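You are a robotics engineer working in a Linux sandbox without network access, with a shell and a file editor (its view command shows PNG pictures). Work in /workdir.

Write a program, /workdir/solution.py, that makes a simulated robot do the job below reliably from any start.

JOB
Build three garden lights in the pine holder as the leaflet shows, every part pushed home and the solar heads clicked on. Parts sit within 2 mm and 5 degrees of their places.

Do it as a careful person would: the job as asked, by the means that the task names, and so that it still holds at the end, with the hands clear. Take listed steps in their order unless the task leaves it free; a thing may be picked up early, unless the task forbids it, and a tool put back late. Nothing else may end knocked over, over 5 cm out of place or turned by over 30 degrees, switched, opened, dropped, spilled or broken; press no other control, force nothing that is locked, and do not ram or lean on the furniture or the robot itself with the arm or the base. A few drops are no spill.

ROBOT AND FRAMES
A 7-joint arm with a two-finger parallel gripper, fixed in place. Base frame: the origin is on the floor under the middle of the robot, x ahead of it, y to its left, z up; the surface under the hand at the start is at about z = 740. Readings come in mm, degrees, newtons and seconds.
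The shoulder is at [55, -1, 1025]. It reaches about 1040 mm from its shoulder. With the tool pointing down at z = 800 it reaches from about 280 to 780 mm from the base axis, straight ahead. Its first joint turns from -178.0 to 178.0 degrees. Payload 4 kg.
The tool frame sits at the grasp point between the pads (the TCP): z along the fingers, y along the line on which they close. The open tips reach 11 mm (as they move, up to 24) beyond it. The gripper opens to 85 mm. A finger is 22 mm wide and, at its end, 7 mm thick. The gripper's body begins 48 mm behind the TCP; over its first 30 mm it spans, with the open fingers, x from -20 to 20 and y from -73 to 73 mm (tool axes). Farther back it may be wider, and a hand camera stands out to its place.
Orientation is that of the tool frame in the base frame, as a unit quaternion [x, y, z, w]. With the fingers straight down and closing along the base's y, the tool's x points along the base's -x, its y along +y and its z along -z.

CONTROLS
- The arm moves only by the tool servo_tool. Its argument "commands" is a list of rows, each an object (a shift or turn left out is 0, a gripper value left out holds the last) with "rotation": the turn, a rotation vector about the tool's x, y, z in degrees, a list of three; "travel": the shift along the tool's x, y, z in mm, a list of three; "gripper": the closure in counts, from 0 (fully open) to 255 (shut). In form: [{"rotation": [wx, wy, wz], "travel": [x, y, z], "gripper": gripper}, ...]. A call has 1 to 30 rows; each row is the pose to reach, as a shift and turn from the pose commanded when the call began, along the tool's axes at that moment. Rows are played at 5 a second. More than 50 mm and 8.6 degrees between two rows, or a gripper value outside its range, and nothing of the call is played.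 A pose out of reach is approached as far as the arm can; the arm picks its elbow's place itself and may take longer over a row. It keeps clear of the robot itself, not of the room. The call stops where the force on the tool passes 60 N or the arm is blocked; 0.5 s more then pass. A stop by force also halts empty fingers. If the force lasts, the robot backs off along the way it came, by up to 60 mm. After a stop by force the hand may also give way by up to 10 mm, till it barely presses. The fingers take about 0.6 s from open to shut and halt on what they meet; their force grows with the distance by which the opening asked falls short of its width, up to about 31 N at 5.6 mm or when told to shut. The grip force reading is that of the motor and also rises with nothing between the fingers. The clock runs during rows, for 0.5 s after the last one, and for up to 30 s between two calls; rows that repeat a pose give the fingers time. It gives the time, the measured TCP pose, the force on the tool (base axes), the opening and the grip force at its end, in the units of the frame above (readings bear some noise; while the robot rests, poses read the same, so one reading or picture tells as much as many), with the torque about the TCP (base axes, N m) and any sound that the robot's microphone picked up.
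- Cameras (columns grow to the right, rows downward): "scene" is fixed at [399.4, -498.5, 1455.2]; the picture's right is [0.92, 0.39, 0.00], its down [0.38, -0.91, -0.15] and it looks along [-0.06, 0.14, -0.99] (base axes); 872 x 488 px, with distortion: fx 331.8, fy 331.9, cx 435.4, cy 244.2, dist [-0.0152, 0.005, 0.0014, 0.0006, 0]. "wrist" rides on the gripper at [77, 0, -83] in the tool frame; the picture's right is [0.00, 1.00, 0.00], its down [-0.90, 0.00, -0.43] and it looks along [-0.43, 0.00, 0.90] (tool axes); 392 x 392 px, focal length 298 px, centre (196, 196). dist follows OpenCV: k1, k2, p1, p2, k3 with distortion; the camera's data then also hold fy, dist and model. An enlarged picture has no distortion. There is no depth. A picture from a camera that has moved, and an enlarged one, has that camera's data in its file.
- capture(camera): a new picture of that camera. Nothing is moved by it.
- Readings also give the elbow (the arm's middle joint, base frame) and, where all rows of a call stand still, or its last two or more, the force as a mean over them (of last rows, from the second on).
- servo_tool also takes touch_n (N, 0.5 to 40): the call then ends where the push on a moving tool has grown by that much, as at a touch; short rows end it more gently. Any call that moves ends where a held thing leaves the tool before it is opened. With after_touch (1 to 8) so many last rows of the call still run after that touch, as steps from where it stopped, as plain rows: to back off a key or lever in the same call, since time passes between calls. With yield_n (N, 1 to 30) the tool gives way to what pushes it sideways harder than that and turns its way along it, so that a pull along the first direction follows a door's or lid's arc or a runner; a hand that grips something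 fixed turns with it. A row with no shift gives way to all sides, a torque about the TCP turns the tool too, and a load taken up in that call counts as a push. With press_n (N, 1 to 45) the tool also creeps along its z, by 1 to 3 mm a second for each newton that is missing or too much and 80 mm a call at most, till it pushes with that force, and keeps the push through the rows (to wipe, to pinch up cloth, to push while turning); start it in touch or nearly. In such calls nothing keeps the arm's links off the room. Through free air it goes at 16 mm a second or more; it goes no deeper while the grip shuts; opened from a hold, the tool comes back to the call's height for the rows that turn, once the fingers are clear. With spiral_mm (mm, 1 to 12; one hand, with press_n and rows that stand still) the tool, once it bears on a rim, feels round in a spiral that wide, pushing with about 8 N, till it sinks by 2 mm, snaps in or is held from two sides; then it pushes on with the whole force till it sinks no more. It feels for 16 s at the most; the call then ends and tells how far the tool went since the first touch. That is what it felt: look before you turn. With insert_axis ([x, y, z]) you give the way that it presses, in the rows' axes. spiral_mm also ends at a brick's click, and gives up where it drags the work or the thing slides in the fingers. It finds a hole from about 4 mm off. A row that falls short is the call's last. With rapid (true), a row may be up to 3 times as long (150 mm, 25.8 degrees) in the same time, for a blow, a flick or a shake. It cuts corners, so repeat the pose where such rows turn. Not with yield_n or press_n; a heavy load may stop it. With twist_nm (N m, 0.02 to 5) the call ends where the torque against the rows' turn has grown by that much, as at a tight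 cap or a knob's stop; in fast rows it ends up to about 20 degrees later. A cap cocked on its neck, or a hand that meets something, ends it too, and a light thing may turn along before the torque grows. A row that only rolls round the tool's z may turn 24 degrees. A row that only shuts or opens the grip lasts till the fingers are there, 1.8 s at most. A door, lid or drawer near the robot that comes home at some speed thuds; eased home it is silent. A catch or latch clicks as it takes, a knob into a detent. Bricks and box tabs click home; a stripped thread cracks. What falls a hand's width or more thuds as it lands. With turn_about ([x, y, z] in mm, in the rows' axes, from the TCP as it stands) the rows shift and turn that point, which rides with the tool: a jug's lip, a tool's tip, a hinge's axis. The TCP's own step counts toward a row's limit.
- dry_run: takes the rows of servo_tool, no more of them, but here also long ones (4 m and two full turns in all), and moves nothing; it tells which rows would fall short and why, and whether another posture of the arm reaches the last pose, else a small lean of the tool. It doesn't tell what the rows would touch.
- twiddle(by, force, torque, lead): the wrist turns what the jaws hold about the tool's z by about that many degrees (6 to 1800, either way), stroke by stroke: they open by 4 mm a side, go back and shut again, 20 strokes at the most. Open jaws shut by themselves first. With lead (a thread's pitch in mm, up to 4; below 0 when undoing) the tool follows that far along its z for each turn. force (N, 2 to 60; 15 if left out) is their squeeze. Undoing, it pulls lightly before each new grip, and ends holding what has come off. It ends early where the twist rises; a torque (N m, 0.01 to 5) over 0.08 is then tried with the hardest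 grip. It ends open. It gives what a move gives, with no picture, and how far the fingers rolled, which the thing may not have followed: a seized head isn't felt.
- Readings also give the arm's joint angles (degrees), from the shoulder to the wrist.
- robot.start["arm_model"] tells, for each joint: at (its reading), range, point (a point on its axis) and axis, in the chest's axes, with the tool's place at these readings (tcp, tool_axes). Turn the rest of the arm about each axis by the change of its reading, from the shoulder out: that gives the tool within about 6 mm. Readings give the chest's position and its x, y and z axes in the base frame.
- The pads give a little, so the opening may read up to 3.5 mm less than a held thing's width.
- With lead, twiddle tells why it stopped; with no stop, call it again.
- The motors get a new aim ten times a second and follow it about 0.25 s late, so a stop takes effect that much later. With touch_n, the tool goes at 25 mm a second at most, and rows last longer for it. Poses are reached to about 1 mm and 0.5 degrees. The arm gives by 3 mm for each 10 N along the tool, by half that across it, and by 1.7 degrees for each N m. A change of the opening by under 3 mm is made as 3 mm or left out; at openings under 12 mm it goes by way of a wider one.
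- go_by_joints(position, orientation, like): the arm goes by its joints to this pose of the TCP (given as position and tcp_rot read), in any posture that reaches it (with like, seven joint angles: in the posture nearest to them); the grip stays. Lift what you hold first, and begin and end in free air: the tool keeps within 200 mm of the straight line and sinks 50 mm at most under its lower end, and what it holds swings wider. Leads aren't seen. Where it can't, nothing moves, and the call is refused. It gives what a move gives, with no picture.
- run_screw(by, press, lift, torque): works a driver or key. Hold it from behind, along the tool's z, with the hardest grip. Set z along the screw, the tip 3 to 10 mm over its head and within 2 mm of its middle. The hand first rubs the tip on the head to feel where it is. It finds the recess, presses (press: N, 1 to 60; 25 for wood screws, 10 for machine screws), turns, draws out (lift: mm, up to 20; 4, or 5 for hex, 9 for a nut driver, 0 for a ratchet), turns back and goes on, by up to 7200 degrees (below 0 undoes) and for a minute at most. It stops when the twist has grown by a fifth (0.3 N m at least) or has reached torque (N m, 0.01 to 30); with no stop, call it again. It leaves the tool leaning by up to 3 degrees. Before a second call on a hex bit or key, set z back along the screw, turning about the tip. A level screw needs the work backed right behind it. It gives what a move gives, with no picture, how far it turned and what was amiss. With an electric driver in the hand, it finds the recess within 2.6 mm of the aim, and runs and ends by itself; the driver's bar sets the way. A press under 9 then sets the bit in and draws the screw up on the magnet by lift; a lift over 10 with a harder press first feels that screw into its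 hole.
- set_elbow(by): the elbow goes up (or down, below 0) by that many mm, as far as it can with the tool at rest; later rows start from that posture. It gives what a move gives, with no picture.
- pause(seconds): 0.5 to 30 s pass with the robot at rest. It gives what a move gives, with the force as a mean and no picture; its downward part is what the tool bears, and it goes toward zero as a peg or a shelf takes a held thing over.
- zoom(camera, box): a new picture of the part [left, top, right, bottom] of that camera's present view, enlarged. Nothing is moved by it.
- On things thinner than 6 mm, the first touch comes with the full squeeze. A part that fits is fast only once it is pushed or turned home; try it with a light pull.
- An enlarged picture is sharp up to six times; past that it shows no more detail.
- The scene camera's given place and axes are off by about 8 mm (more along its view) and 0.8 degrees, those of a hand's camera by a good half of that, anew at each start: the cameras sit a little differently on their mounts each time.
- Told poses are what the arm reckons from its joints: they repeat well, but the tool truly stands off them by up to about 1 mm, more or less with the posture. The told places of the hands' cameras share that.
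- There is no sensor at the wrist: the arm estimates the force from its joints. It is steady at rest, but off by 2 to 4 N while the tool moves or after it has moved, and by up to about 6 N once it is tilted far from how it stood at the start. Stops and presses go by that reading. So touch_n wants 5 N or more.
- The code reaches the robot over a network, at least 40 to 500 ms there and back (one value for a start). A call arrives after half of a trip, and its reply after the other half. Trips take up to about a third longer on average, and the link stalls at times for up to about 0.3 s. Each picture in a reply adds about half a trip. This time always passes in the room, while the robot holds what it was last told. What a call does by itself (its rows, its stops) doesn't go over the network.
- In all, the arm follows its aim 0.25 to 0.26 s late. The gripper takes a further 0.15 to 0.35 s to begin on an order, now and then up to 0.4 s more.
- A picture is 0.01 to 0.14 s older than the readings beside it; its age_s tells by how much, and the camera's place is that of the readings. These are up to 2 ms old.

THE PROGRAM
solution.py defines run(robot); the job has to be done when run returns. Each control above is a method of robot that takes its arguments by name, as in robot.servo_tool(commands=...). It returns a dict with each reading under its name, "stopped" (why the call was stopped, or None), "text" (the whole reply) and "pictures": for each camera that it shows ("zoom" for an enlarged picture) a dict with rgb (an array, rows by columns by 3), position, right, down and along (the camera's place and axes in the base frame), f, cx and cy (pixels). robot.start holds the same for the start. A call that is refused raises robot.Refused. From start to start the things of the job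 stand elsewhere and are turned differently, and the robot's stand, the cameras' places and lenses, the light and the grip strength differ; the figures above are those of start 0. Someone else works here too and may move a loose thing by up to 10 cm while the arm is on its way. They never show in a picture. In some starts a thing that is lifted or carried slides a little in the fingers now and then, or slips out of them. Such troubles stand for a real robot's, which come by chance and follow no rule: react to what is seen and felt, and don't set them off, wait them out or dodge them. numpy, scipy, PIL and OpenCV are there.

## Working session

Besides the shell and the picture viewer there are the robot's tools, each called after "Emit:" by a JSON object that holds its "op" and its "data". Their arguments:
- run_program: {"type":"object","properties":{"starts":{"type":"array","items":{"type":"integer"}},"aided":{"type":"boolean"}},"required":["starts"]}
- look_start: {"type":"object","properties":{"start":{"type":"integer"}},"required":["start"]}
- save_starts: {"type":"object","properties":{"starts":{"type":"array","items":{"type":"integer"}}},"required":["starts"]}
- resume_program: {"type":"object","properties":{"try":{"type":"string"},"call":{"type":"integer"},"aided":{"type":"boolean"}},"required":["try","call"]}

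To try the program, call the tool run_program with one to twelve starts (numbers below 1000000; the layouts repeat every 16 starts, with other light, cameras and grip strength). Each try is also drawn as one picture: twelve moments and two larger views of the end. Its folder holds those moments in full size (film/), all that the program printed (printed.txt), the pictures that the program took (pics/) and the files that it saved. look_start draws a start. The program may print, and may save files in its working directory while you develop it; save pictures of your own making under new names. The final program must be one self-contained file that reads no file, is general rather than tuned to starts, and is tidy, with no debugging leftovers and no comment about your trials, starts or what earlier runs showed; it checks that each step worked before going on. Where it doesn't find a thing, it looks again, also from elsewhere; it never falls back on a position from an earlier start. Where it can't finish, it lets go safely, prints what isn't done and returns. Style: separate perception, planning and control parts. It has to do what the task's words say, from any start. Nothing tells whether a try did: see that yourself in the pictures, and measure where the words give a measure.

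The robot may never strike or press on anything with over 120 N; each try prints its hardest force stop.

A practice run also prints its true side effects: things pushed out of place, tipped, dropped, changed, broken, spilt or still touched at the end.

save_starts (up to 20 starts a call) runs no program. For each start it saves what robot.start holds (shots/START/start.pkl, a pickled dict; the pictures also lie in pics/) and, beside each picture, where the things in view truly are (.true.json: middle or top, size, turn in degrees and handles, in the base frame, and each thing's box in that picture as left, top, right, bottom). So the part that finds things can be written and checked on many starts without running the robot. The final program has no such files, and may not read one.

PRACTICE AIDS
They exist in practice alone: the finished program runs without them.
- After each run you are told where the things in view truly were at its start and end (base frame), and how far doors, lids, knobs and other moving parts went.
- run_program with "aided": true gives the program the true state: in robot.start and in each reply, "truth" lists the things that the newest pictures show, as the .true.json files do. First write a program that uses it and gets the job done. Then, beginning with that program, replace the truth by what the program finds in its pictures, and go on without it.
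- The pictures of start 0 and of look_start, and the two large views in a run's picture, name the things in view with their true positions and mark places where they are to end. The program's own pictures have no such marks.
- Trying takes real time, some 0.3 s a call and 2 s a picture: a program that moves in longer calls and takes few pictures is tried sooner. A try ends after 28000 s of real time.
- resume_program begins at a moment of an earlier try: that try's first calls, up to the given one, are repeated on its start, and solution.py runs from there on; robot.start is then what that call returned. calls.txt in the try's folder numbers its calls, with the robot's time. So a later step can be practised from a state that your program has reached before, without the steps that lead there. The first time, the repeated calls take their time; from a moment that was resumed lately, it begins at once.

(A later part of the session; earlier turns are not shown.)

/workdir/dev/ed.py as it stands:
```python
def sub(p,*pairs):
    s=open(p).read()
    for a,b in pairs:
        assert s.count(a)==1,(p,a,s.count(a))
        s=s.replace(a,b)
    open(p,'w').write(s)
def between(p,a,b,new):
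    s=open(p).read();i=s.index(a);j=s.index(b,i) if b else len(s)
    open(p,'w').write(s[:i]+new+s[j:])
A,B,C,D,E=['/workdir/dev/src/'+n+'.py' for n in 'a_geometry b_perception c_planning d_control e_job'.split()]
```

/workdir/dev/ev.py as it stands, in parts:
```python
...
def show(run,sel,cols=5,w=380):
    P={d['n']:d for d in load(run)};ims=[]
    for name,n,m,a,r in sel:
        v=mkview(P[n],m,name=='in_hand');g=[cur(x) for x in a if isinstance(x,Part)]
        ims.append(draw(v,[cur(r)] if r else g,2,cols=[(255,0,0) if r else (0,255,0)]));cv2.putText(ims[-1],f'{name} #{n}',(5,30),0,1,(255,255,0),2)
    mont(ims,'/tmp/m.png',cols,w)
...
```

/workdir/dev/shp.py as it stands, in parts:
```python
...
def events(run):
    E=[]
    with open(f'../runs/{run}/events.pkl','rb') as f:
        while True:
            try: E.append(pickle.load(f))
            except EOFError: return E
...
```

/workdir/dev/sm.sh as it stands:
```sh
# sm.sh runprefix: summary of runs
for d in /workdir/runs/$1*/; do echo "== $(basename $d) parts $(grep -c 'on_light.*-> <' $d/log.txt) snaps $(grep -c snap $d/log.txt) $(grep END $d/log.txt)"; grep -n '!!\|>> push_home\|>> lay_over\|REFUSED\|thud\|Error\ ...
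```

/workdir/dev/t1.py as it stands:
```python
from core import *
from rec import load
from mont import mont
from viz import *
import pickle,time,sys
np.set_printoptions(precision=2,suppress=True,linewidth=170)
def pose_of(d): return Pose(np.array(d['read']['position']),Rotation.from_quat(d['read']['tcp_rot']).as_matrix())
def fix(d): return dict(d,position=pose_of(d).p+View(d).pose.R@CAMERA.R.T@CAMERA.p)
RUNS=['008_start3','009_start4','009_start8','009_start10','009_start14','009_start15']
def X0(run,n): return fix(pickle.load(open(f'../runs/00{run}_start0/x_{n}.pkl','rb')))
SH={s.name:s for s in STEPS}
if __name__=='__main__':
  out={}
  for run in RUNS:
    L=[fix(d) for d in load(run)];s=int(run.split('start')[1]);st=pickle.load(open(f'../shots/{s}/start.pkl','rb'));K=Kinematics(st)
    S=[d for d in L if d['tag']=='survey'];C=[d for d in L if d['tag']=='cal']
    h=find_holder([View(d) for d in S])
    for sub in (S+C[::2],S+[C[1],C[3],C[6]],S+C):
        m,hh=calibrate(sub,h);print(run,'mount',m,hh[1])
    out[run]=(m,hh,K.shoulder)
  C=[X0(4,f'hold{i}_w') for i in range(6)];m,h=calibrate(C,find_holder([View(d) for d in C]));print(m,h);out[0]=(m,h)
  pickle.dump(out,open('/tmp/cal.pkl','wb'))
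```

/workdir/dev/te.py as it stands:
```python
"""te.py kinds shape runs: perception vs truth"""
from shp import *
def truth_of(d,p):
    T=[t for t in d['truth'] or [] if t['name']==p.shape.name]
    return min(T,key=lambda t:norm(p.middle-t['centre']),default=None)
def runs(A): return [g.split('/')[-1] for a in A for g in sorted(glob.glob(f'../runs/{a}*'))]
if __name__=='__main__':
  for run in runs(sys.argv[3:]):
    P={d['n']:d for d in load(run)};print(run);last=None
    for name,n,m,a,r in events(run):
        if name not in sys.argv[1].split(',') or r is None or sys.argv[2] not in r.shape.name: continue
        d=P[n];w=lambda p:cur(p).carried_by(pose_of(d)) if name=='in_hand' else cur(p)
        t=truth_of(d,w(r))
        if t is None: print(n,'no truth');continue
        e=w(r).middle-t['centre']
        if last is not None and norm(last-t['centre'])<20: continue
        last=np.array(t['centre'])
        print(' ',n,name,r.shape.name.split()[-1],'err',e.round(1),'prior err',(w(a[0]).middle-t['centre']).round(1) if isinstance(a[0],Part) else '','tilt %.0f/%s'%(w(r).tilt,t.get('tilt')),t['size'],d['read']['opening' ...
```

Emit:
{"op": "run_program", "data": {"starts": [3,39,36,37,47,34,45,46], "aided": true}}

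```text
start 3: the program ran to its end; ended at 1034 s after 723 calls; force stops 0; side effects: none; picture: runs/017_start3/film.png
truly, at the start (base frame, mm): ground spike middle [665.0, -54.0, 773.0], turned -130.0 degrees; steel stem middle [773.0, -144.0, 802.0], turned -130.0 degrees; reflector base middle [306.0, -324.0, 777.0], turned -127.0 degrees; ribbed lens middle [271.0, -460.0, 762.0], turned -127.0 degrees; ground spike middle [620.0, -108.0, 773.0], turned -130.0 degrees; steel stem middle [728.0, -198.0, 802.0], turned -130.0 degrees; reflector base middle [296.0, -784.0, 777.0], turned 73.0 degrees; ribbed lens middle [178.0, -431.0, 762.0], turned -133.0 degrees; ground spike middle [576.0, -162.0, 773.0], turned -130.0 degrees; steel stem middle [684.0, -252.0, 802.0], turned -130.0 degrees; reflector base middle [244.0, -570.0, 777.0], turned 133.0 degrees; ribbed lens middle [113.0, -608.0, 762.0], turned 13.0 degrees; solar head middle [549.0, -541.0, 750.0], turned 11.0 degrees; solar head middle [454.0, -589.0, 750.0], turned -29.0 degrees; solar head middle [62.0, -703.0, 750.0], turned 170.0 degrees; parts board middle [663.0, -143.0, 756.0], turned -130.0 degrees
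truly, at the end (base frame, mm): ground spike middle [428.0, -428.0, 794.0], turned 30.0 degrees; steel stem middle [505.0, -350.0, 870.0], turned -158.0 degrees; reflector base middle [505.0, -350.0, 935.0], turned -115.0 degrees; ribbed lens middle [506.0, -350.0, 964.0], turned -10.0 degrees; ground spike middle [505.0, -350.0, 794.0], turned 78.0 degrees; steel stem middle [428.0, -428.0, 870.0], turned -157.0 degrees; reflector base middle [350.0, -505.0, 935.0], turned 104.0 degrees; ribbed lens middle [428.0, -428.0, 963.0], turned -102.0 degrees; ground spike middle [350.0, -505.0, 794.0], turned 136.0 degrees; steel stem middle [350.0, -505.0, 870.0], turned -170.0 degrees; reflector base middle [428.0, -428.0, 935.0], turned 163.0 degrees; ribbed lens middle [350.0, -506.0, 964.0], turned 45.0 degrees; solar head middle [428.0, -428.0, 990.0], turned 45.0 degrees; solar head middle [350.0, -506.0, 990.0], turned 45.0 degrees; solar head middle [506.0, -350.0, 990.0], turned -137.0 degrees
The lights are built.

start 39: the program ran to its end; ended at 1136 s after 756 calls; force stops 0; side effects: none; picture: runs/017_start39/film.png
truly, at the start (base frame, mm): ground spike middle [552.0, -194.0, 773.0], turned -124.0 degrees; steel stem middle [669.0, -271.0, 802.0], turned -124.0 degrees; reflector base middle [33.0, -841.0, 777.0], turned -105.0 degrees; ribbed lens middle [275.0, -410.0, 762.0], turned 161.0 degrees; ground spike middle [513.0, -252.0, 773.0], turned -124.0 degrees; steel stem middle [631.0, -330.0, 802.0], turned -124.0 degrees; reflector base middle [338.0, -672.0, 777.0], turned 21.0 degrees; ribbed lens middle [171.0, -625.0, 762.0], turned -165.0 degrees; ground spike middle [475.0, -310.0, 773.0], turned -124.0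 degrees; steel stem middle [592.0, -388.0, 802.0], turned -124.0 degrees; reflector base middle [376.0, -863.0, 777.0], turned -92.0 degrees; ribbed lens middle [188.0, -449.0, 762.0], turned 114.0 degrees; solar head middle [68.0, -648.0, 750.0], turned 38.0 degrees; solar head middle [131.0, -705.0, 750.0], turned 134.0 degrees; solar head middle [-45.0, -733.0, 750.0], turned 179.0 degrees; parts board middle [560.0, -283.0, 756.0], turned -124.0 degrees
truly, at the end (base frame, mm): ground spike middle [392.0, -534.0, 794.0], turned 124.0 degrees; steel stem middle [392.0, -534.0, 870.0], turned 177.0 degrees; reflector base middle [470.0, -456.0, 935.0], turned -57.0 degrees; ribbed lens middle [392.0, -534.0, 964.0], turned 162.0 degrees; ground spike middle [314.0, -611.0, 794.0], turned 101.0 degrees; steel stem middle [470.0, -456.0, 870.0], turned -138.0 degrees; reflector base middle [314.0, -611.0, 935.0], turned 20.0 degrees; ribbed lens middle [314.0, -611.0, 963.0], turned -166.0 degrees; ground spike middle [470.0, -456.0, 794.0], turned 126.0 degrees; steel stem middle [314.0, -611.0, 870.0], turned -168.0 degrees; reflector base middle [392.0, -534.0, 935.0], turned -91.0 degrees; ribbed lens middle [470.0, -456.0, 963.0], turned 147.0 degrees; solar head middle [470.0, -456.0, 990.0], turned 45.0 degrees; solar head middle [393.0, -534.0, 990.0], turned -135.0 degrees; solar head middle [315.0, -612.0, 990.0], turned -135.0 degrees
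The lights are built.

start 36: the program ran to its end; ended at 1168 s after 711 calls; force stops 0; side effects: none; picture: runs/017_start36/film.png
truly, at the start (base frame, mm): ground spike middle [85.0, 615.0, 773.0], turned -33.0 degrees; steel stem middle [162.0, 732.0, 802.0], turned -33.0 degrees; reflector base middle [615.0, 521.0, 777.0], turned 133.0 degrees; ribbed lens middle [440.0, 318.0, 762.0], turned 176.0 degrees; ground spike middle [144.0, 576.0, 773.0], turned -33.0 degrees; steel stem middle [221.0, 694.0, 802.0], turned -33.0 degrees; reflector base middle [566.0, 213.0, 777.0], turned 133.0 degrees; ribbed lens middle [424.0, 159.0, 762.0], turned 136.0 degrees; ground spike middle [203.0, 538.0, 773.0], turned -33.0 degrees; steel stem middle [279.0, 656.0, 802.0], turned -33.0 degrees; reflector base middle [504.0, 105.0, 777.0], turned 10.0 degrees; ribbed lens middle [811.0, 48.0, 762.0], turned 58.0 degrees; solar head middle [515.0, 438.0, 750.0], turned 8.0 degrees; solar head middle [628.0, 81.0, 750.0], turned 103.0 degrees; solar head middle [666.0, -54.0, 750.0], turned 159.0 degrees
truly, at the end (base frame, mm): ground spike middle [385.0, 470.0, 794.0], turned 121.0 degrees; steel stem middle [385.0, 470.0, 870.0], turned -45.0 degrees; reflector base middle [541.0, 315.0, 935.0], turned 118.0 degrees; ribbed lens middle [385.0, 470.0, 964.0], turned -167.0 degrees; ground spike middle [463.0, 392.0, 794.0], turned 130.0 degrees; steel stem middle [463.0, 392.0, 870.0], turned -62.0 degrees; reflector base middle [385.0, 470.0, 935.0], turned -105.0 degrees; ribbed lens middle [463.0, 393.0, 963.0], turned 150.0 degrees; ground spike middle [541.0, 315.0, 794.0], turned -132.0 degrees; steel stem middle [541.0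, 315.0, 870.0], turned -77.0 degrees; reflector base middle [463.0, 393.0, 935.0], turned 38.0 degrees; ribbed lens middle [541.0, 315.0, 963.0], turned 103.0 degrees; solar head middle [385.0, 471.0, 990.0], turned 136.0 degrees; solar head middle [463.0, 393.0, 990.0], turned 135.0 degrees; solar head middle [541.0, 315.0, 990.0], turned 134.0 degrees
The lights are built.

start 37: the program ran to its end; ended at 1239 s after 724 calls; force stops 0; side effects: none; picture: runs/017_start37/film.png
truly, at the start (base frame, mm): ground spike middle [504.0, 363.0, 773.0], turned -91.0 degrees; steel stem middle [644.0, 360.0, 802.0], turned -91.0 degrees; reflector base middle [824.0, -370.0, 777.0], turned 107.0 degrees; ribbed lens middle [424.0, -227.0, 762.0], turned -75.0 degrees; ground spike middle [502.0, 293.0, 773.0], turned -91.0 degrees; steel stem middle [642.0, 290.0, 802.0], turned -91.0 degrees; reflector base middle [663.0, -121.0, 777.0], turned 126.0 degrees; ribbed lens middle [549.0, -91.0, 762.0], turned 11.0 degrees; ground spike middle [500.0, 223.0, 773.0], turned -91.0 degrees; steel stem middle [641.0, 220.0, 802.0], turned -91.0 degrees; reflector base middle [564.0, -322.0, 777.0], turned 12.0 degrees; ribbed lens middle [543.0, -205.0, 762.0], turned -166.0 degrees; solar head middle [423.0, -426.0, 750.0], turned -134.0 degrees; solar head middle [543.0, -527.0, 750.0], turned 91.0 degrees; solar head middle [447.0, -107.0, 750.0], turned 64.0 degrees; parts board middle [557.0, 292.0, 756.0], turned -91.0 degrees
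truly, at the end (base frame, mm): ground spike middle [605.0, -160.0, 794.0], turned 72.0 degrees; steel stem middle [604.0, 60.0, 870.0], turned -120.0 degrees; reflector base middle [605.0, -160.0, 935.0], turned 137.0 degrees; ribbed lens middle [605.0, -160.0, 963.0], turned -60.0 degrees; ground spike middle [605.0, -49.0, 794.0], turned 71.0 degrees; steel stem middle [605.0, -160.0, 870.0], turned -136.0 degrees; reflector base middle [605.0, 60.0, 935.0], turned 113.0 degrees; ribbed lens middle [605.0, 60.0, 964.0], turned 13.0 degrees; ground spike middle [604.0, 60.0, 794.0], turned -145.0 degrees; steel stem middle [605.0, -49.0, 870.0], turned -104.0 degrees; reflector base middle [605.0, -49.0, 935.0], turned 45.0 degrees; ribbed lens middle [605.0, -49.0, 963.0], turned -73.0 degrees; solar head middle [605.0, -49.0, 990.0], turned -84.0 degrees; solar head middle [605.0, -160.0, 990.0], turned 90.0 degrees; solar head middle [605.0, 60.0, 990.0], turned 90.0 degrees
The lights are built.

start 47: the program ran to its end; ended at 1047 s after 706 calls; force stops 0; side effects: none; picture: runs/017_start47/film.png
truly, at the start (base frame, mm): ground spike middle [400.0, 231.0, 773.0], turned -71.0 degrees; steel stem middle [532.0, 277.0, 802.0], turned -71.0 degrees; reflector base middle [450.0, -459.0, 777.0], turned -55.0 degrees; ribbed lens middle [373.0, -324.0, 762.0], turned -7.0 degrees; ground spike middle [423.0, 165.0, 773.0], turned -71.0 degrees; steel stem middle [556.0, 211.0, 802.0], turned -71.0 degrees; reflector base middle [474.0, -217.0, 777.0], turned 38.0 degrees; ribbed lens middle [377.0, -201.0, 762.0], turned 138.0 degrees; ground spike middle [447.0, 99.0, 773.0], turned -71.0 degrees; steel stem middle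 [579.0, 145.0, 802.0], turned -71.0 degrees; reflector base middle [729.0, -459.0, 777.0], turned -120.0 degrees; ribbed lens middle [493.0, -297.0, 762.0], turned 79.0 degrees; solar head middle [518.0, -613.0, 750.0], turned -68.0 degrees; solar head middle [648.0, -162.0, 750.0], turned -124.0 degrees; solar head middle [755.0, -346.0, 750.0], turned 47.0 degrees; parts board middle [476.0, 183.0, 756.0], turned -71.0 degrees
truly, at the end (base frame, mm): ground spike middle [555.0, -40.0, 794.0], turned 12.0 degrees; steel stem middle [555.0, -259.0, 870.0], turned -145.0 degrees; reflector base middle [555.0, -150.0, 935.0], turned -24.0 degrees; ribbed lens middle [555.0, -150.0, 964.0], turned 24.0 degrees; ground spike middle [555.0, -259.0, 794.0], turned -31.0 degrees; steel stem middle [555.0, -40.0, 870.0], turned -101.0 degrees; reflector base middle [555.0, -40.0, 935.0], turned 23.0 degrees; ribbed lens middle [555.0, -260.0, 964.0], turned 137.0 degrees; ground spike middle [554.0, -151.0, 794.0], turned -31.0 degrees; steel stem middle [554.0, -151.0, 870.0], turned -70.0 degrees; reflector base middle [555.0, -259.0, 935.0], turned -136.0 degrees; ribbed lens middle [555.0, -40.0, 964.0], turned -176.0 degrees; solar head middle [555.0, -260.0, 990.0], turned -90.0 degrees; solar head middle [555.0, -40.0, 990.0], turned -90.0 degrees; solar head middle [555.0, -150.0, 990.0], turned 86.0 degrees
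The lights are built.

start 34: the program ran to its end; ended at 1118 s after 740 calls; force stops 0; side effects: none; picture: runs/017_start34/film.png
truly, at the start (base frame, mm): ground spike middle [515.0, -60.0, 773.0], turned -122.0 degrees; steel stem middle [635.0, -134.0, 802.0], turned -122.0 degrees; reflector base middle [169.0, -534.0, 777.0], turned 80.0 degrees; ribbed lens middle [191.0, -318.0, 762.0], turned 32.0 degrees; ground spike middle [479.0, -119.0, 773.0], turned -122.0 degrees; steel stem middle [598.0, -193.0, 802.0], turned -122.0 degrees; reflector base middle [409.0, -657.0, 777.0], turned -66.0 degrees; ribbed lens middle [99.0, -414.0, 762.0], turned 20.0 degrees; ground spike middle [442.0, -179.0, 773.0], turned -122.0 degrees; steel stem middle [561.0, -253.0, 802.0], turned -122.0 degrees; reflector base middle [238.0, -716.0, 777.0], turned 109.0 degrees; ribbed lens middle [-82.0, -606.0, 762.0], turned 149.0 degrees; solar head middle [264.0, -370.0, 750.0], turned -145.0 degrees; solar head middle [34.0, -504.0, 750.0], turned 159.0 degrees; solar head middle [-90.0, -718.0, 750.0], turned -26.0 degrees; parts board middle [526.0, -148.0, 756.0], turned -122.0 degrees
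truly, at the end (base frame, mm): ground spike middle [321.0, -463.0, 794.0], turned 132.0 degrees; steel stem middle [244.0, -540.0, 870.0], turned 162.0 degrees; reflector base middle [244.0, -540.0, 935.0], turned -120.0 degrees; ribbed lens middle [244.0, -540.0, 964.0], turned 31.0 degrees; ground spike middle [399.0, -385.0, 794.0], turned -38.0 degrees; steel stem middle [321.0, -463.0, 870.0], turned 177.0 degrees; reflector base middle [321.0, -463.0, 935.0], turned -53.0 degrees; ribbed lens middle [322.0, -463.0, 964.0], turned 47.0 degrees; ground spike middle [244.0, -540.0, 794.0], turned -80.0 degrees; steel stem middle [399.0, -385.0, 870.0], turned -136.0 degrees; reflector base middle [399.0, -385.0, 935.0], turned 141.0 degrees; ribbed lens middle [400.0, -385.0, 964.0], turned -151.0 degrees; solar head middle [400.0, -385.0, 990.0], turned -135.0 degrees; solar head middle [322.0, -464.0, 990.0], turned -134.0 degrees; solar head middle [244.0, -541.0, 990.0], turned 45.0 degrees
Setback: the reflector base is not where it was.
The lights are built.

start 45: the program ran to its end; ended at 1063 s after 717 calls; force stops 0; side effects: none; picture: runs/017_start45/film.png
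truly, at the start (base frame, mm): ground spike middle [528.0, -72.0, 773.0], turned -137.0 degrees; steel stem middle [623.0, -175.0, 802.0], turned -137.0 degrees; reflector base middle [226.0, -481.0, 777.0], turned 102.0 degrees; ribbed lens middle [-2.0, -727.0, 762.0], turned 107.0 degrees; ground spike middle [477.0, -119.0, 773.0], turned -137.0 degrees; steel stem middle [572.0, -223.0, 802.0], turned -137.0 degrees; reflector base middle [331.0, -735.0, 777.0], turned 46.0 degrees; ribbed lens middle [180.0, -391.0, 762.0], turned 143.0 degrees; ground spike middle [425.0, -166.0, 773.0], turned -137.0 degrees; steel stem middle [520.0, -270.0, 802.0], turned -137.0 degrees; reflector base middle [6.0, -592.0, 777.0], turned -155.0 degrees; ribbed lens middle [325.0, -618.0, 762.0], turned -45.0 degrees; solar head middle [407.0, -568.0, 750.0], turned 68.0 degrees; solar head middle [-127.0, -709.0, 750.0], turned 129.0 degrees; solar head middle [94.0, -453.0, 750.0], turned 108.0 degrees; parts board middle [514.0, -160.0, 756.0], turned -137.0 degrees
truly, at the end (base frame, mm): ground spike middle [399.0, -385.0, 794.0], turned 12.0 degrees; steel stem middle [244.0, -541.0, 870.0], turned 157.0 degrees; reflector base middle [399.0, -385.0, 935.0], turned -123.0 degrees; ribbed lens middle [244.0, -541.0, 963.0], turned 122.0 degrees; ground spike middle [244.0, -541.0, 794.0], turned 36.0 degrees; steel stem middle [322.0, -463.0, 870.0], turned 178.0 degrees; reflector base middle [244.0, -541.0, 935.0], turned 31.0 degrees; ribbed lens middle [399.0, -386.0, 964.0], turned 173.0 degrees; ground spike middle [322.0, -463.0, 794.0], turned -76.0 degrees; steel stem middle [399.0, -385.0, 870.0], turned -153.0 degrees; reflector base middle [322.0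, -463.0, 935.0], turned -125.0 degrees; ribbed lens middle [322.0, -463.0, 963.0], turned -44.0 degrees; solar head middle [399.0, -386.0, 990.0], turned 44.0 degrees; solar head middle [244.0, -541.0, 990.0], turned -135.0 degrees; solar head middle [322.0, -463.0, 990.0], turned -136.0 degrees
Setback: the ground spike is not where it was.
The lights are built.

start 46: the program ran to its end; ended at 1094 s after 736 calls; force stops 0; side effects: none; picture: runs/017_start46/film.png
truly, at the start (base frame, mm): ground spike middle [701.0, 3.0, 773.0], turned -153.0 degrees; steel stem middle [766.0, -121.0, 802.0], turned -153.0 degrees; reflector base middle [481.0, -607.0, 777.0], turned -27.0 degrees; ribbed lens middle [100.0, -615.0, 762.0], turned -119.0 degrees; ground spike middle [639.0, -29.0, 773.0], turned -153.0 degrees; steel stem middle [704.0, -154.0, 802.0], turned -153.0 degrees; reflector base middle [383.0, -315.0, 777.0], turned -32.0 degrees; ribbed lens middle [294.0, -273.0, 762.0], turned 6.0 degrees; ground spike middle [577.0, -61.0, 773.0], turned -153.0 degrees; steel stem middle [642.0, -186.0, 802.0], turned -153.0 degrees; reflector base middle [168.0, -708.0, 777.0], turned -136.0 degrees; ribbed lens middle [224.0, -442.0, 762.0], turned -39.0 degrees; solar head middle [93.0, -442.0, 750.0], turned -28.0 degrees; solar head middle [64.0, -705.0, 750.0], turned 127.0 degrees; solar head middle [176.0, -329.0, 750.0], turned 163.0 degrees; dish block middle [389.0, -606.0, 751.0], turned -157.0 degrees
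truly, at the end (base frame, mm): ground spike middle [349.0, -435.0, 794.0], turned 11.0 degrees; steel stem middle [506.0, -278.0, 870.0], turned -167.0 degrees; reflector base middle [350.0, -435.0, 935.0], turned -30.0 degrees; ribbed lens middle [506.0, -278.0, 963.0], turned -60.0 degrees; ground spike middle [428.0, -356.0, 794.0], turned 75.0 degrees; steel stem middle [349.0, -435.0, 870.0], turned 161.0 degrees; reflector base middle [506.0, -278.0, 935.0], turned -18.0 degrees; ribbed lens middle [428.0, -356.0, 964.0], turned 1.0 degrees; ground spike middle [506.0, -278.0, 794.0], turned 79.0 degrees; steel stem middle [428.0, -356.0, 870.0], turned 176.0 degrees; reflector base middle [428.0, -356.0, 935.0], turned -108.0 degrees; ribbed lens middle [350.0, -435.0, 963.0], turned -43.0 degrees; solar head middle [506.0, -278.0, 990.0], turned 43.0 degrees; solar head middle [350.0, -435.0, 990.0], turned -135.0 degrees; solar head middle [429.0, -357.0, 990.0], turned -135.0 degrees
Setback: the ground spike is not between the fingers.
Setback: the ground spike is not on the light.
Setback: the ground spike is not on the light.
The lights are built.
```

```bash
cd /workdir/dev; mkdir -p keep; cp core.py keep/core_017.py; sh sm.sh 017 150
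```

```text
== 017_start3 parts 15 snaps 3 END real 691 sim 1033.8
82:#84 go_by_joints {'position': [550.56, -142.85, 974.14], 'like': [-0.36, 15.96, 0.0, 123.13, 84.21, 27.02, -113.29], 'orientation': [0.87, -0.31, 0
175:#161 go_by_joints {'position': [487.24, -345.15, 940.66], 'like': [-60.58, 34.68, 0.0, 131.91, 51.0, -57.36, -11.44], 'orientation': [0.83, -0.11,
== 017_start34 parts 15 snaps 3 END real 736 sim 1118.4
119:#116 go_by_joints {'position': [489.74, -43.23, 973.44], 'like': [14.59, 7.74, 0.0, 131.81, 75.52, 30.04, -111.1], 'orientation': [0.9, -0.25, 0.3
169:#158 go_by_joints {'position': [473.59, -294.58, 907.57], 'like': [-11.83, 33.11, 0.0, 106.22, 57.88, 50.92, -22.77], 'orientation': [0.93, 0.06, 
353:!! fetch the reflector base is not where it was
== 017_start36 parts 15 snaps 3 END real 792 sim 1168.1
11:#15 go_by_joints {'position': [65.03, 539.98, 1170.0], 'like': [89.48, 9.69, 0.0, 80.61, -0.0, 59.7, 0.0], 'orientation': [0.69, 0.68, 0.18, -0.18]
23:#29 go_by_joints {'position': [65.03, 539.98, 1170.0], 'like': [89.48, 9.69, 0.0, 80.61, -0.0, 59.7, 0.0], 'orientation': [0.69, 0.68, 0.18, -0.18]
77:#82 go_by_joints {'position': [85.29, 533.46, 920.98], 'like': [88.1, 21.56, 0.8, 120.88, 0.82, 0.22, -24.84], 'orientation': [0.81, 0.5, 0.18, -0.
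79:#84 go_by_joints {'position': [187.36, 512.11, 1009.57], 'like': [87.5, 12.72, 0.0, 115.75, 56.54, 23.94, -77.98], 'orientation': [0.82, 0.44, 0.31
== 017_start37 parts 16 snaps 3 END real 791 sim 1238.4
163:#151 go_by_joints {'position': [467.96, 222.02, 972.95], 'like': [52.14, 14.16, 0.0, 129.58, 86.36, 36.96, -127.43], 'orientation': [0.91, -0.01, 
813:>> push_home  <head m[ 604.1 -160.3  989.9] t0.0 y125> 30
== 017_start39 parts 15 snaps 3 END real 753 sim 1136.3
75:>> lay_over 
160:#149 go_by_joints {'position': [525.4, -177.32, 974.48], 'like': [-12.49, 11.89, 0.0, 125.26, 77.27, 13.93, -92.78], 'orientation': [0.9, -0.27, 0
206:#187 go_by_joints {'position': [447.06, -294.47, 975.07], 'like': [-40.09, 9.65, 0.0, 128.73, 85.02, -4.43, -80.54], 'orientation': [0.89, -0.27, 
== 017_start45 parts 15 snaps 3 END real 773 sim 1063.4
163:!! fetch the ground spike is not where it was
== 017_start46 parts 15 snaps 3 END real 763 sim 1094.1
115:!! fetch the ground spike is not between the fingers
151:#143 go_by_joints {'position': [410.81, -351.02, 975.79], 'like': [-72.23, 22.69, 0.0, 131.99, 73.93, -49.72, -28.72], 'orientation': [0.86, -0.11
170:!! finish the ground spike is not on the light
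226:!! finish the ground spike is not on the light
== 017_start47 parts 15 snaps 3 END real 721 sim 1046.9
```

View /workdir/runs/017_start46/film.png

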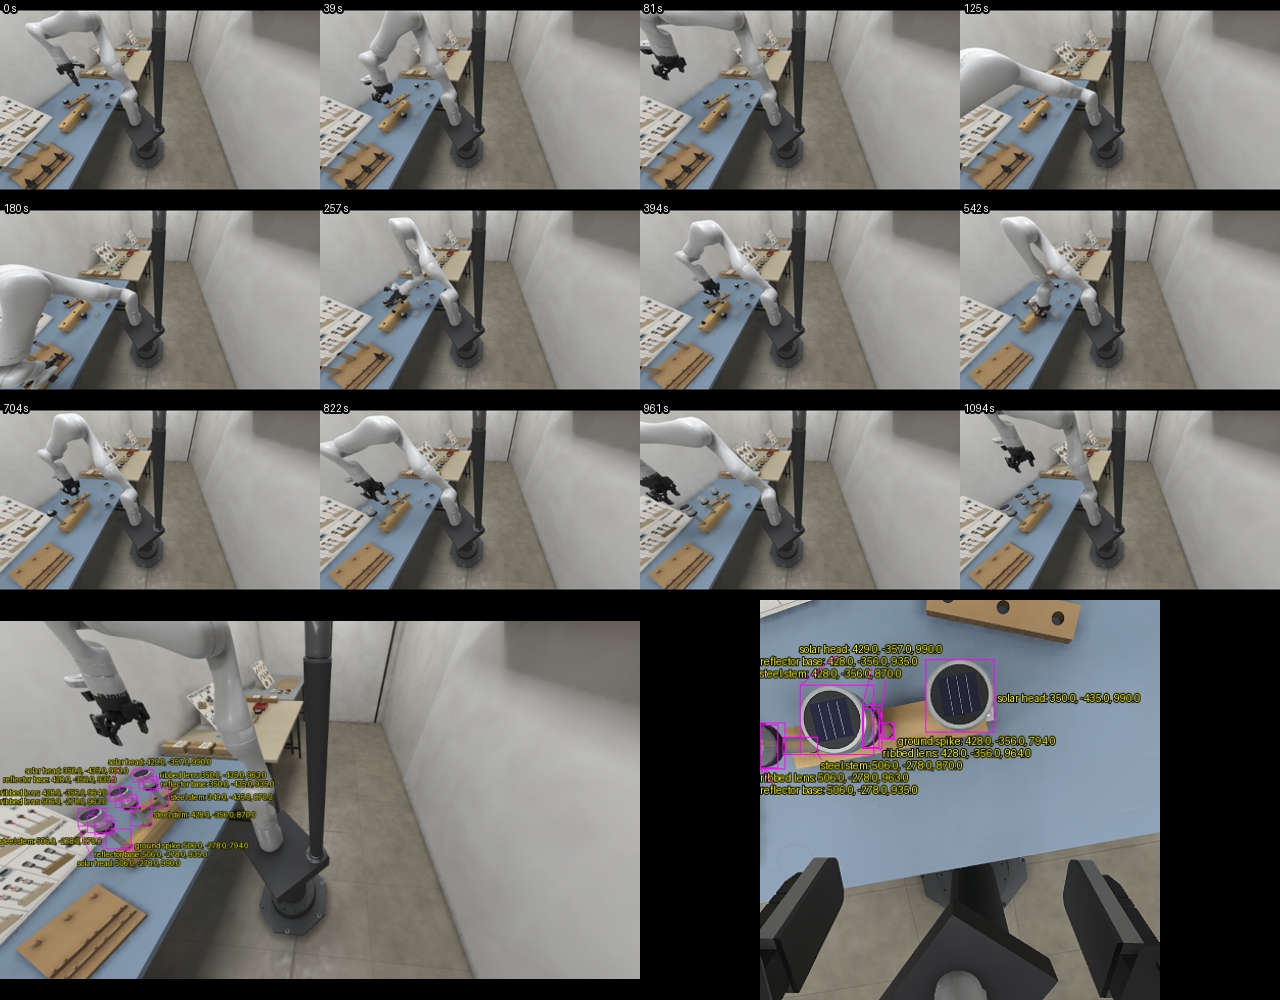

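```bash
cd /workdir/dev; cat ev.py; grep -h '= locate\|= on_light\|= in_hand\|!!' ../runs/017_start46/log.txt | head -22 | sed -E 's/<light[^>]*>//; s/ +/ /g' | cut -c1-190; echo; grep -h '= locate\|!!' ../runs/017_start45/log.txt | head -9 | sed -E 's/<light[^>]*>//; s/ +/ /g'| cut -c1-190; python3 te.py locate spike 017_start45 017_start46
```

```text
"""ev.py run kinds [shape] [first] [count]: montage of perception events"""
from shp import *
def show(run,sel,cols=5,w=380):
    P={d['n']:d for d in load(run)};ims=[]
    for name,n,m,a,r in sel:
        v=mkview(P[n],m,name=='in_hand');g=[cur(x) for x in a if isinstance(x,Part)]
        ims.append(draw(v,[cur(r)] if r else g,2,cols=[(255,0,0) if r else (0,255,0)]));cv2.putText(ims[-1],f'{name} #{n}',(5,30),0,1,(255,255,0),2)
    mont(ims,'/tmp/m.png',cols,w)
if __name__=='__main__':
    A=sys.argv+['','0','10'][len(sys.argv)-3:];run=glob.glob(f'../runs/{A[1]}*')[0].split('/')[-1]
    def nm(e):
        p=[x for x in (e[4],*e[3]) if isinstance(x,Part)];return p[0].shape.name if p else 'none'
    E=events(run)
    S=[e for e in E if str(e[1]) in A[2].split(',')] or [e for e in E if e[0] in A[2].split(',') and A[3] in nm(e)][int(A[4]):][:int(A[5])]
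    show(run,S)
 = locate <spike m[699.5 4.1 773. ] t90.0 y117> -> <spike m[699.2 3.6 773.1] t90.1 y118> spike90:0.53 0.1s
 = locate <spike m[699.2 3.6 773.1] t90.1 y118> -> <spike m[699.7 3.8 773. ] t90.1 y117> spike90:0.55 0.1s
 = in_hand <spike m[-13.2 0.6 31.5] t125.9 y-0> -> <spike m[-13.2 0.4 31.5] t126.0 y-0> spike126:0.78 0.1s
 = in_hand <spike m[-13.2 0.4 31.5] t126.0 y-0> -> <spike m[-13.6 0.3 31.3] t125.9 y-0> spike121:0.52 0.2s
 = on_light -> <spike m[ 349.6 -433.7 796.1] t0.1 y152> spike0:0.88 0.1s
 = locate <spike m[637.4 -28. 773. ] t90.0 y117> -> <spike m[637.6 -28.8 773.1] t90.1 y117> spike90:0.55 0.1s
 = locate <spike m[637.6 -28.8 773.1] t90.1 y117> -> <spike m[634.3 -23.9 772.9] t89.9 y116> spike90:0.47 0.1s
!! fetch the ground spike is not between the fingers
 = locate <spike m[637.5 -27.9 773. ] t89.9 y117> -> <spike m[637.5 -28.7 773.1] t90.0 y117> spike90:0.55 0.1s
 = locate <spike m[637.5 -28.7 773.1] t90.0 y117> -> <spike m[637.7 -28.5 773. ] t90.1 y117> spike90:0.50 0.1s
 = in_hand <spike m[-14.4 0.2 28.3] t119.9 y-0> -> <spike m[-14.4 0.3 28.6] t119.6 y-1> spike87:0.47 0.1s
 = in_hand <spike m[-14.4 0.3 28.6] t119.6 y-1> -> <spike m[-14.5 0.3 28.8] t119.6 y-1> spike119:0.77 0.1s
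 = on_light -> None spike0:0.38 0.1s
!! finish the ground spike is not on the light
 = on_light -> <spike m[ 427.9 -355.7 794. ] t0.0 y-70> spike0:0.92 0.2s
 = locate <spike m[575.5 -60. 773.1] t90.0 y117> -> <spike m[575.5 -61.2 773.2] t90.1 y117> spike90:0.58 0.1s
 = locate <spike m[575.5 -61.2 773.2] t90.1 y117> -> <spike m[575.9 -61.7 773.2] t90.2 y117> spike90:0.50 0.1s
 = in_hand <spike m[-15.5 0.4 27.1] t116.9 y0> -> <spike m[-15.8 0.2 27.1] t116.7 y-0> spike116:0.76 0.2s
 = in_hand <spike m[-15.8 0.2 27.1] t116.7 y-0> -> <spike m[-15.8 0.2 27.3] t116.8 y-0> spike116:0.73 0.2s
 = on_light -> None spike0:0.24 0.2s
!! finish the ground spike is not on the light
 = on_light -> <spike m[ 505.7 -278.2 794.2] t0.1 y-87> spike0:0.91 0.2s

 = locate <spike m[ 477.2 -118.9 773. ] t89.9 y133> -> <spike m[ 477.2 -119. 773.2] t90.1 y133> spike90:0.62 0.1s
 = locate <spike m[ 477.2 -119. 773.2] t90.1 y133> -> <spike m[ 477.1 -119.2 773.4] t90.4 y133> spike90:0.52 0.1s
 = locate <spike m[ 425.6 -165.8 773. ] t90.0 y133> -> <spike m[ 425.3 -166. 773.1] t90.0 y133> spike90:0.64 0.1s
 = locate <spike m[ 425.3 -166. 773.1] t90.0 y133> -> <spike m[ 425.3 -166. 773.3] t90.2 y133> spike90:0.61 0.1s
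 = locate <spike m[528.5 -67.3 761.5] t84.4 y134> -> <spike m[530.4 -75.6 761.7] t84.6 y130> spike85:0.42 0.1s
 = locate <spike m[530.4 -75.6 761.7] t84.6 y130> -> <spike m[530.1 -75.2 761.9] t84.9 y130> spike85:0.43 0.2s
 = locate <spike m[530.1 -75.2 761.9] t84.9 y130> -> None spike85:0.41 0.1s
!! fetch the ground spike is not where it was
 = locate <spike m[528.9 -71.6 773.1] t90.0 y133> -> <spike m[528.6 -71.5 773.3] t90.2 y133> spike90:0.65 0.2s
017_start45
  66 locate spike err [0.2 0.  0.2] prior err [ 0.2  0.1 -0. ] tilt 90/90 [23.0, 23.0, 95.0] 39.8
  102 locate spike err [ 0.3 -0.   0.1] prior err [ 0.6  0.2 -0. ] tilt 90/90 [23.0, 23.0, 95.0] 40.6
  137 locate spike err [  2.4  -3.6 -11.3] prior err [  0.5   4.7 -11.5] tilt 85/90 [23.0, 23.0, 95.0] 40.2
017_start46
  65 locate spike err [-1.8  0.6  0.1] prior err [-1.5  1.1  0. ] tilt 90/90 [23.0, 23.0, 95.0] 39.9
  103 locate spike err [-1.4  0.2  0.1] prior err [-1.6  1.   0. ] tilt 90/90 [23.0, 23.0, 95.0] 39.1
  169 locate spike err [-1.5 -0.2  0.2] prior err [-1.5  1.   0.1] tilt 90/90 [23.0, 23.0, 95.0] 39.5
```

```bash
cd /workdir/dev; rm -f /tmp/m.png; python3 ev.py 017_start46 locate,on_light spike >/dev/null; ls -la /tmp/m.png
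```

```text
-rw-r--r-- 1 agent agent 1384811 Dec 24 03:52 /tmp/m.png
```

View /tmp/m.png

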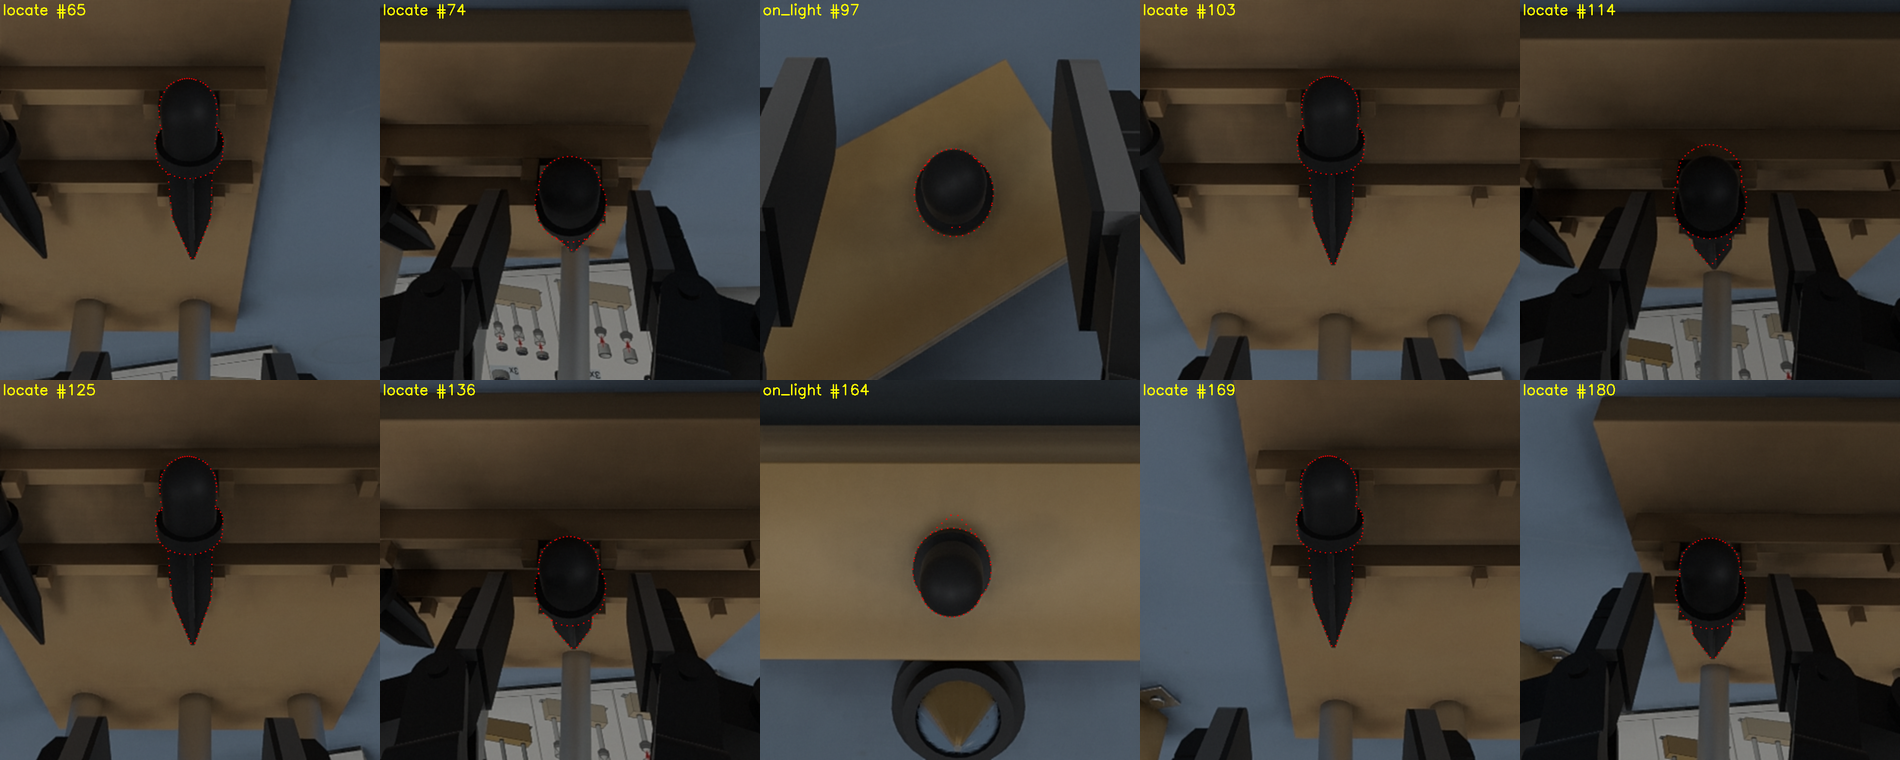

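```bash
cd /workdir/dev; cat shp.py | head -30; cat rp.py; grep 'identify' ../runs/017_start45/log.txt | grep spike | sed -E 's/ +/ /g' | cut -c1-170 | head -12; python3 - <<'EOF'
from ev import *
import os
E=events('017_start46');S=[e for e in E if e[0]=='on_light' and e[4] is None]
show('017_start46',S);a=cv2.imread('/tmp/m.png')
E=events('017_start45');S=[e for e in E if e[0]=='identify' and norm(e[3][0][:2]-[528,-72])<60][:3]
show('017_start45',S);b=cv2.imread('/tmp/m.png')
os.remove('/tmp/m.png');cv2.imwrite('/tmp/m.png',np.hstack([a[:,:760],b[:,:1140]]))
EOF
```

```text
"""edge residuals by edge class"""
from t1 import *
import collections,glob
def events(run):
    E=[]
    with open(f'../runs/{run}/events.pkl','rb') as f:
        while True:
            try: E.append(pickle.load(f))
            except EOFError: return E
def cur(p): return Part(SH[p.shape.name],p.foot,p.axis)
def mkview(d,m,tool=False):
    T=ORIGIN if tool else Pose(pose_of(d).p,View(d).pose.R@CAMERA.R.T)
    return View(dict(d,position=T.apply(CAMERA.p),fingers=finger_lumps(T,d['read']['opening']),**dict(zip(CAMERA_AXES,(T.R@CAMERA.R).T))),m)
def collect(runs,kinds):
    D=collections.defaultdict(list)
    for run in runs:
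        P={d['n']:d for d in load(run)}
        for name,n,m,a,r in events(run):
            if name not in kinds or r is None: continue
            p=cur(r);v=mkview(P[n],m)
            if p.shape is not SPIKE and name!='on_light':
                if p.tilt>3: continue
                z=752 if p.shape is STEM else 740
                top=v.on_level(v.project(p.top),z+p.shape.length);p=Part(p.shape,np.r_[top[:2],z],UP)
            M=Matcher(v,p.middle,v.cover(v.picture['fingers'],3));p=M.fit([p],(2,2,0),(5,5,.02,.02,.02,3)).part
            e,_=M.visible(p);o,s=M.offsets(e,1.0);h=(e.points-p.foot)@p.axis;rad=e.points-p.foot-np.outer(h,p.axis);rr=norm(rad,axis=1)
            px,ac=e.in_picture(v);sl=v.lookup(M.slopes[M.FINE],px);u,w=ac.T[...,None]
            sq=edge_strength(sl[:,0]*u+sl[:,1]*w,e.contrast);sk=np.abs(sl[:,1]*u-sl[:,0]*w).mean(-1);vote=np.maximum(sq-1.5*sk,0)/(abs(sq)+.06)
            pts=[q[:2] for q in p.shape.profile+p.shape.rims];hs=[q[1] for q in p.shape.profile]
            for i in range(len(h)):
"""rp.py kinds shape runs: replay Eyes methods on stored pictures against truth"""
from te import *
class FE(Eyes):
    def __init__(s,d,m): s.d,s.mount=d,m
    def close_up(s,place,reach,in_tool=False): return mkview(s.d,s.mount,in_tool)
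def curl(l):
    L=Light(l.hole);L.parts=[cur(p) for p in l.parts];return L
def conv(x): return cur(x) if isinstance(x,Part) else curl(x) if isinstance(x,Light) else x
Q=[];r0=Matcher.refine
def rf(s,*a): r=r0(s,*a);Q.append(r);return r
Matcher.refine=rf
def replay(kinds,shape,R):
  for run in runs(R):
    P={d['n']:d for d in load(run)};E=events(run)
    for e0,(name,n,m,a,r) in zip(E,E[1:]):
        if name not in kinds: continue
        a=[conv(x) for x in a];sh=a[0].shape if isinstance(a[0],Part) else a[0].needs
        if shape not in sh.name: continue
        d=P[n];Q.clear();r=getattr(FE(d,m),name)(*a);r=r[0] if isinstance(r,tuple) else r
        if r is None: yield run,n,name,sh,None,max(q.quality for q in Q),0,0;continue
        q=[x.quality for x in Q if x.part is r][0]
        w=r.carried_by(pose_of(d)) if name=='in_hand' else r;t=truth_of(d,w)
        if t is not None and (name!='in_hand' or d['read']['opening']<sh.width+5): yield run,n,name,sh,w.middle-t['centre'],q,w.tilt,t.get('tilt')
if __name__=='__main__':
    D=collections.defaultdict(list)
    for run,n,name,sh,e,q,tl,tt in replay(sys.argv[1].split(','),sys.argv[2],sys.argv[3:]):
        if e is None or abs(e).max()>1.6: print(run,n,name,sh.name,e,'q%.2f tilt %.0f/%s'%(q,tl,tt))
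        if e is not None: D[name,sh.name].append([*e,q])
    for k in sorted(D): A=np.array(D[k]);print(*k,len(A),'mean',A[:,:3].mean(0),'sd',A[:,:3].std(0),'q',np.percentile(A[:,3],[0,50]))
 = identify False [ 419.4 -157.5 770. ] -> q0.51<spike m[ 425.7 -166.3 773. ] t89.9 y133> spike90:0.51 stem0:0.32 stem0:0.32 1.2s
 = identify False [ 468.7 -110.3 770. ] -> q0.60<spike m[ 477.2 -118.9 773. ] t89.9 y133> spike90:0.60 lens0:0.30 stem0:0.29 0.9s
 = identify False [ 514.4 -267.9 770. ] -> q0.80<stem m[ 520.5 -269.5 801.9] t0.1 y12> stem0:0.81 stem0:0.80 spike90:0.31 1.2s
 = identify False [ 575.6 -212.1 770. ] -> q0.81<stem m[ 572.1 -222.2 801.9] t0.0 y-97> stem0:0.81 lens0:0.26 spike90:0.26 1.4s
 = identify False [ 634.1 -158. 770. ] -> q0.77<stem m[ 623.6 -174.8 801.9] t0.1 y7> stem0:0.77 stem0:0.75 spike90:0.33 1.2s
 = identify False [ 445.6 -183.8 770. ] -> q0.52<spike m[ 425.7 -166.3 773. ] t89.9 y133> spike90:0.52 stem0:0.33 stem0:0.32 0.9s
 = identify False [541.6 -88.6 770. ] -> q0.40<spike m[527.2 -72.3 773. ] t90.0 y129> spike90:0.40 lens0:0.29 stem0:0.18 0.8s
 = identify False [ 417.6 -159.6 770. ] -> q0.67<spike m[ 425.6 -165.8 773. ] t90.0 y133> spike90:0.67 lens0:0.34 lens0:0.33 1.5s
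 = identify False [521.3 -65.3 770. ] -> q0.55<spike m[528.7 -71.2 773.1] t90.0 y132> spike90:0.55 lens0:0.31 stem0:0.30 1.4s
 = identify False [547.5 -91.6 770. ] -> q0.55<spike m[528.7 -71.2 773.1] t90.0 y133> spike90:0.55 lens0:0.25 lens0:0.23 1.2s
 = identify True [ 445.6 -183.8 770. ] -> q0.00None spike90:0.52 spike84:0.50 spike84:0.48 4.7s
 = identify True [541.6 -88.6 770. ] -> q0.68<spike m[528.5 -67.3 761.5] t84.4 y134> spike84:0.68 spike84:0.62 spike101:0.50 3.4s
```

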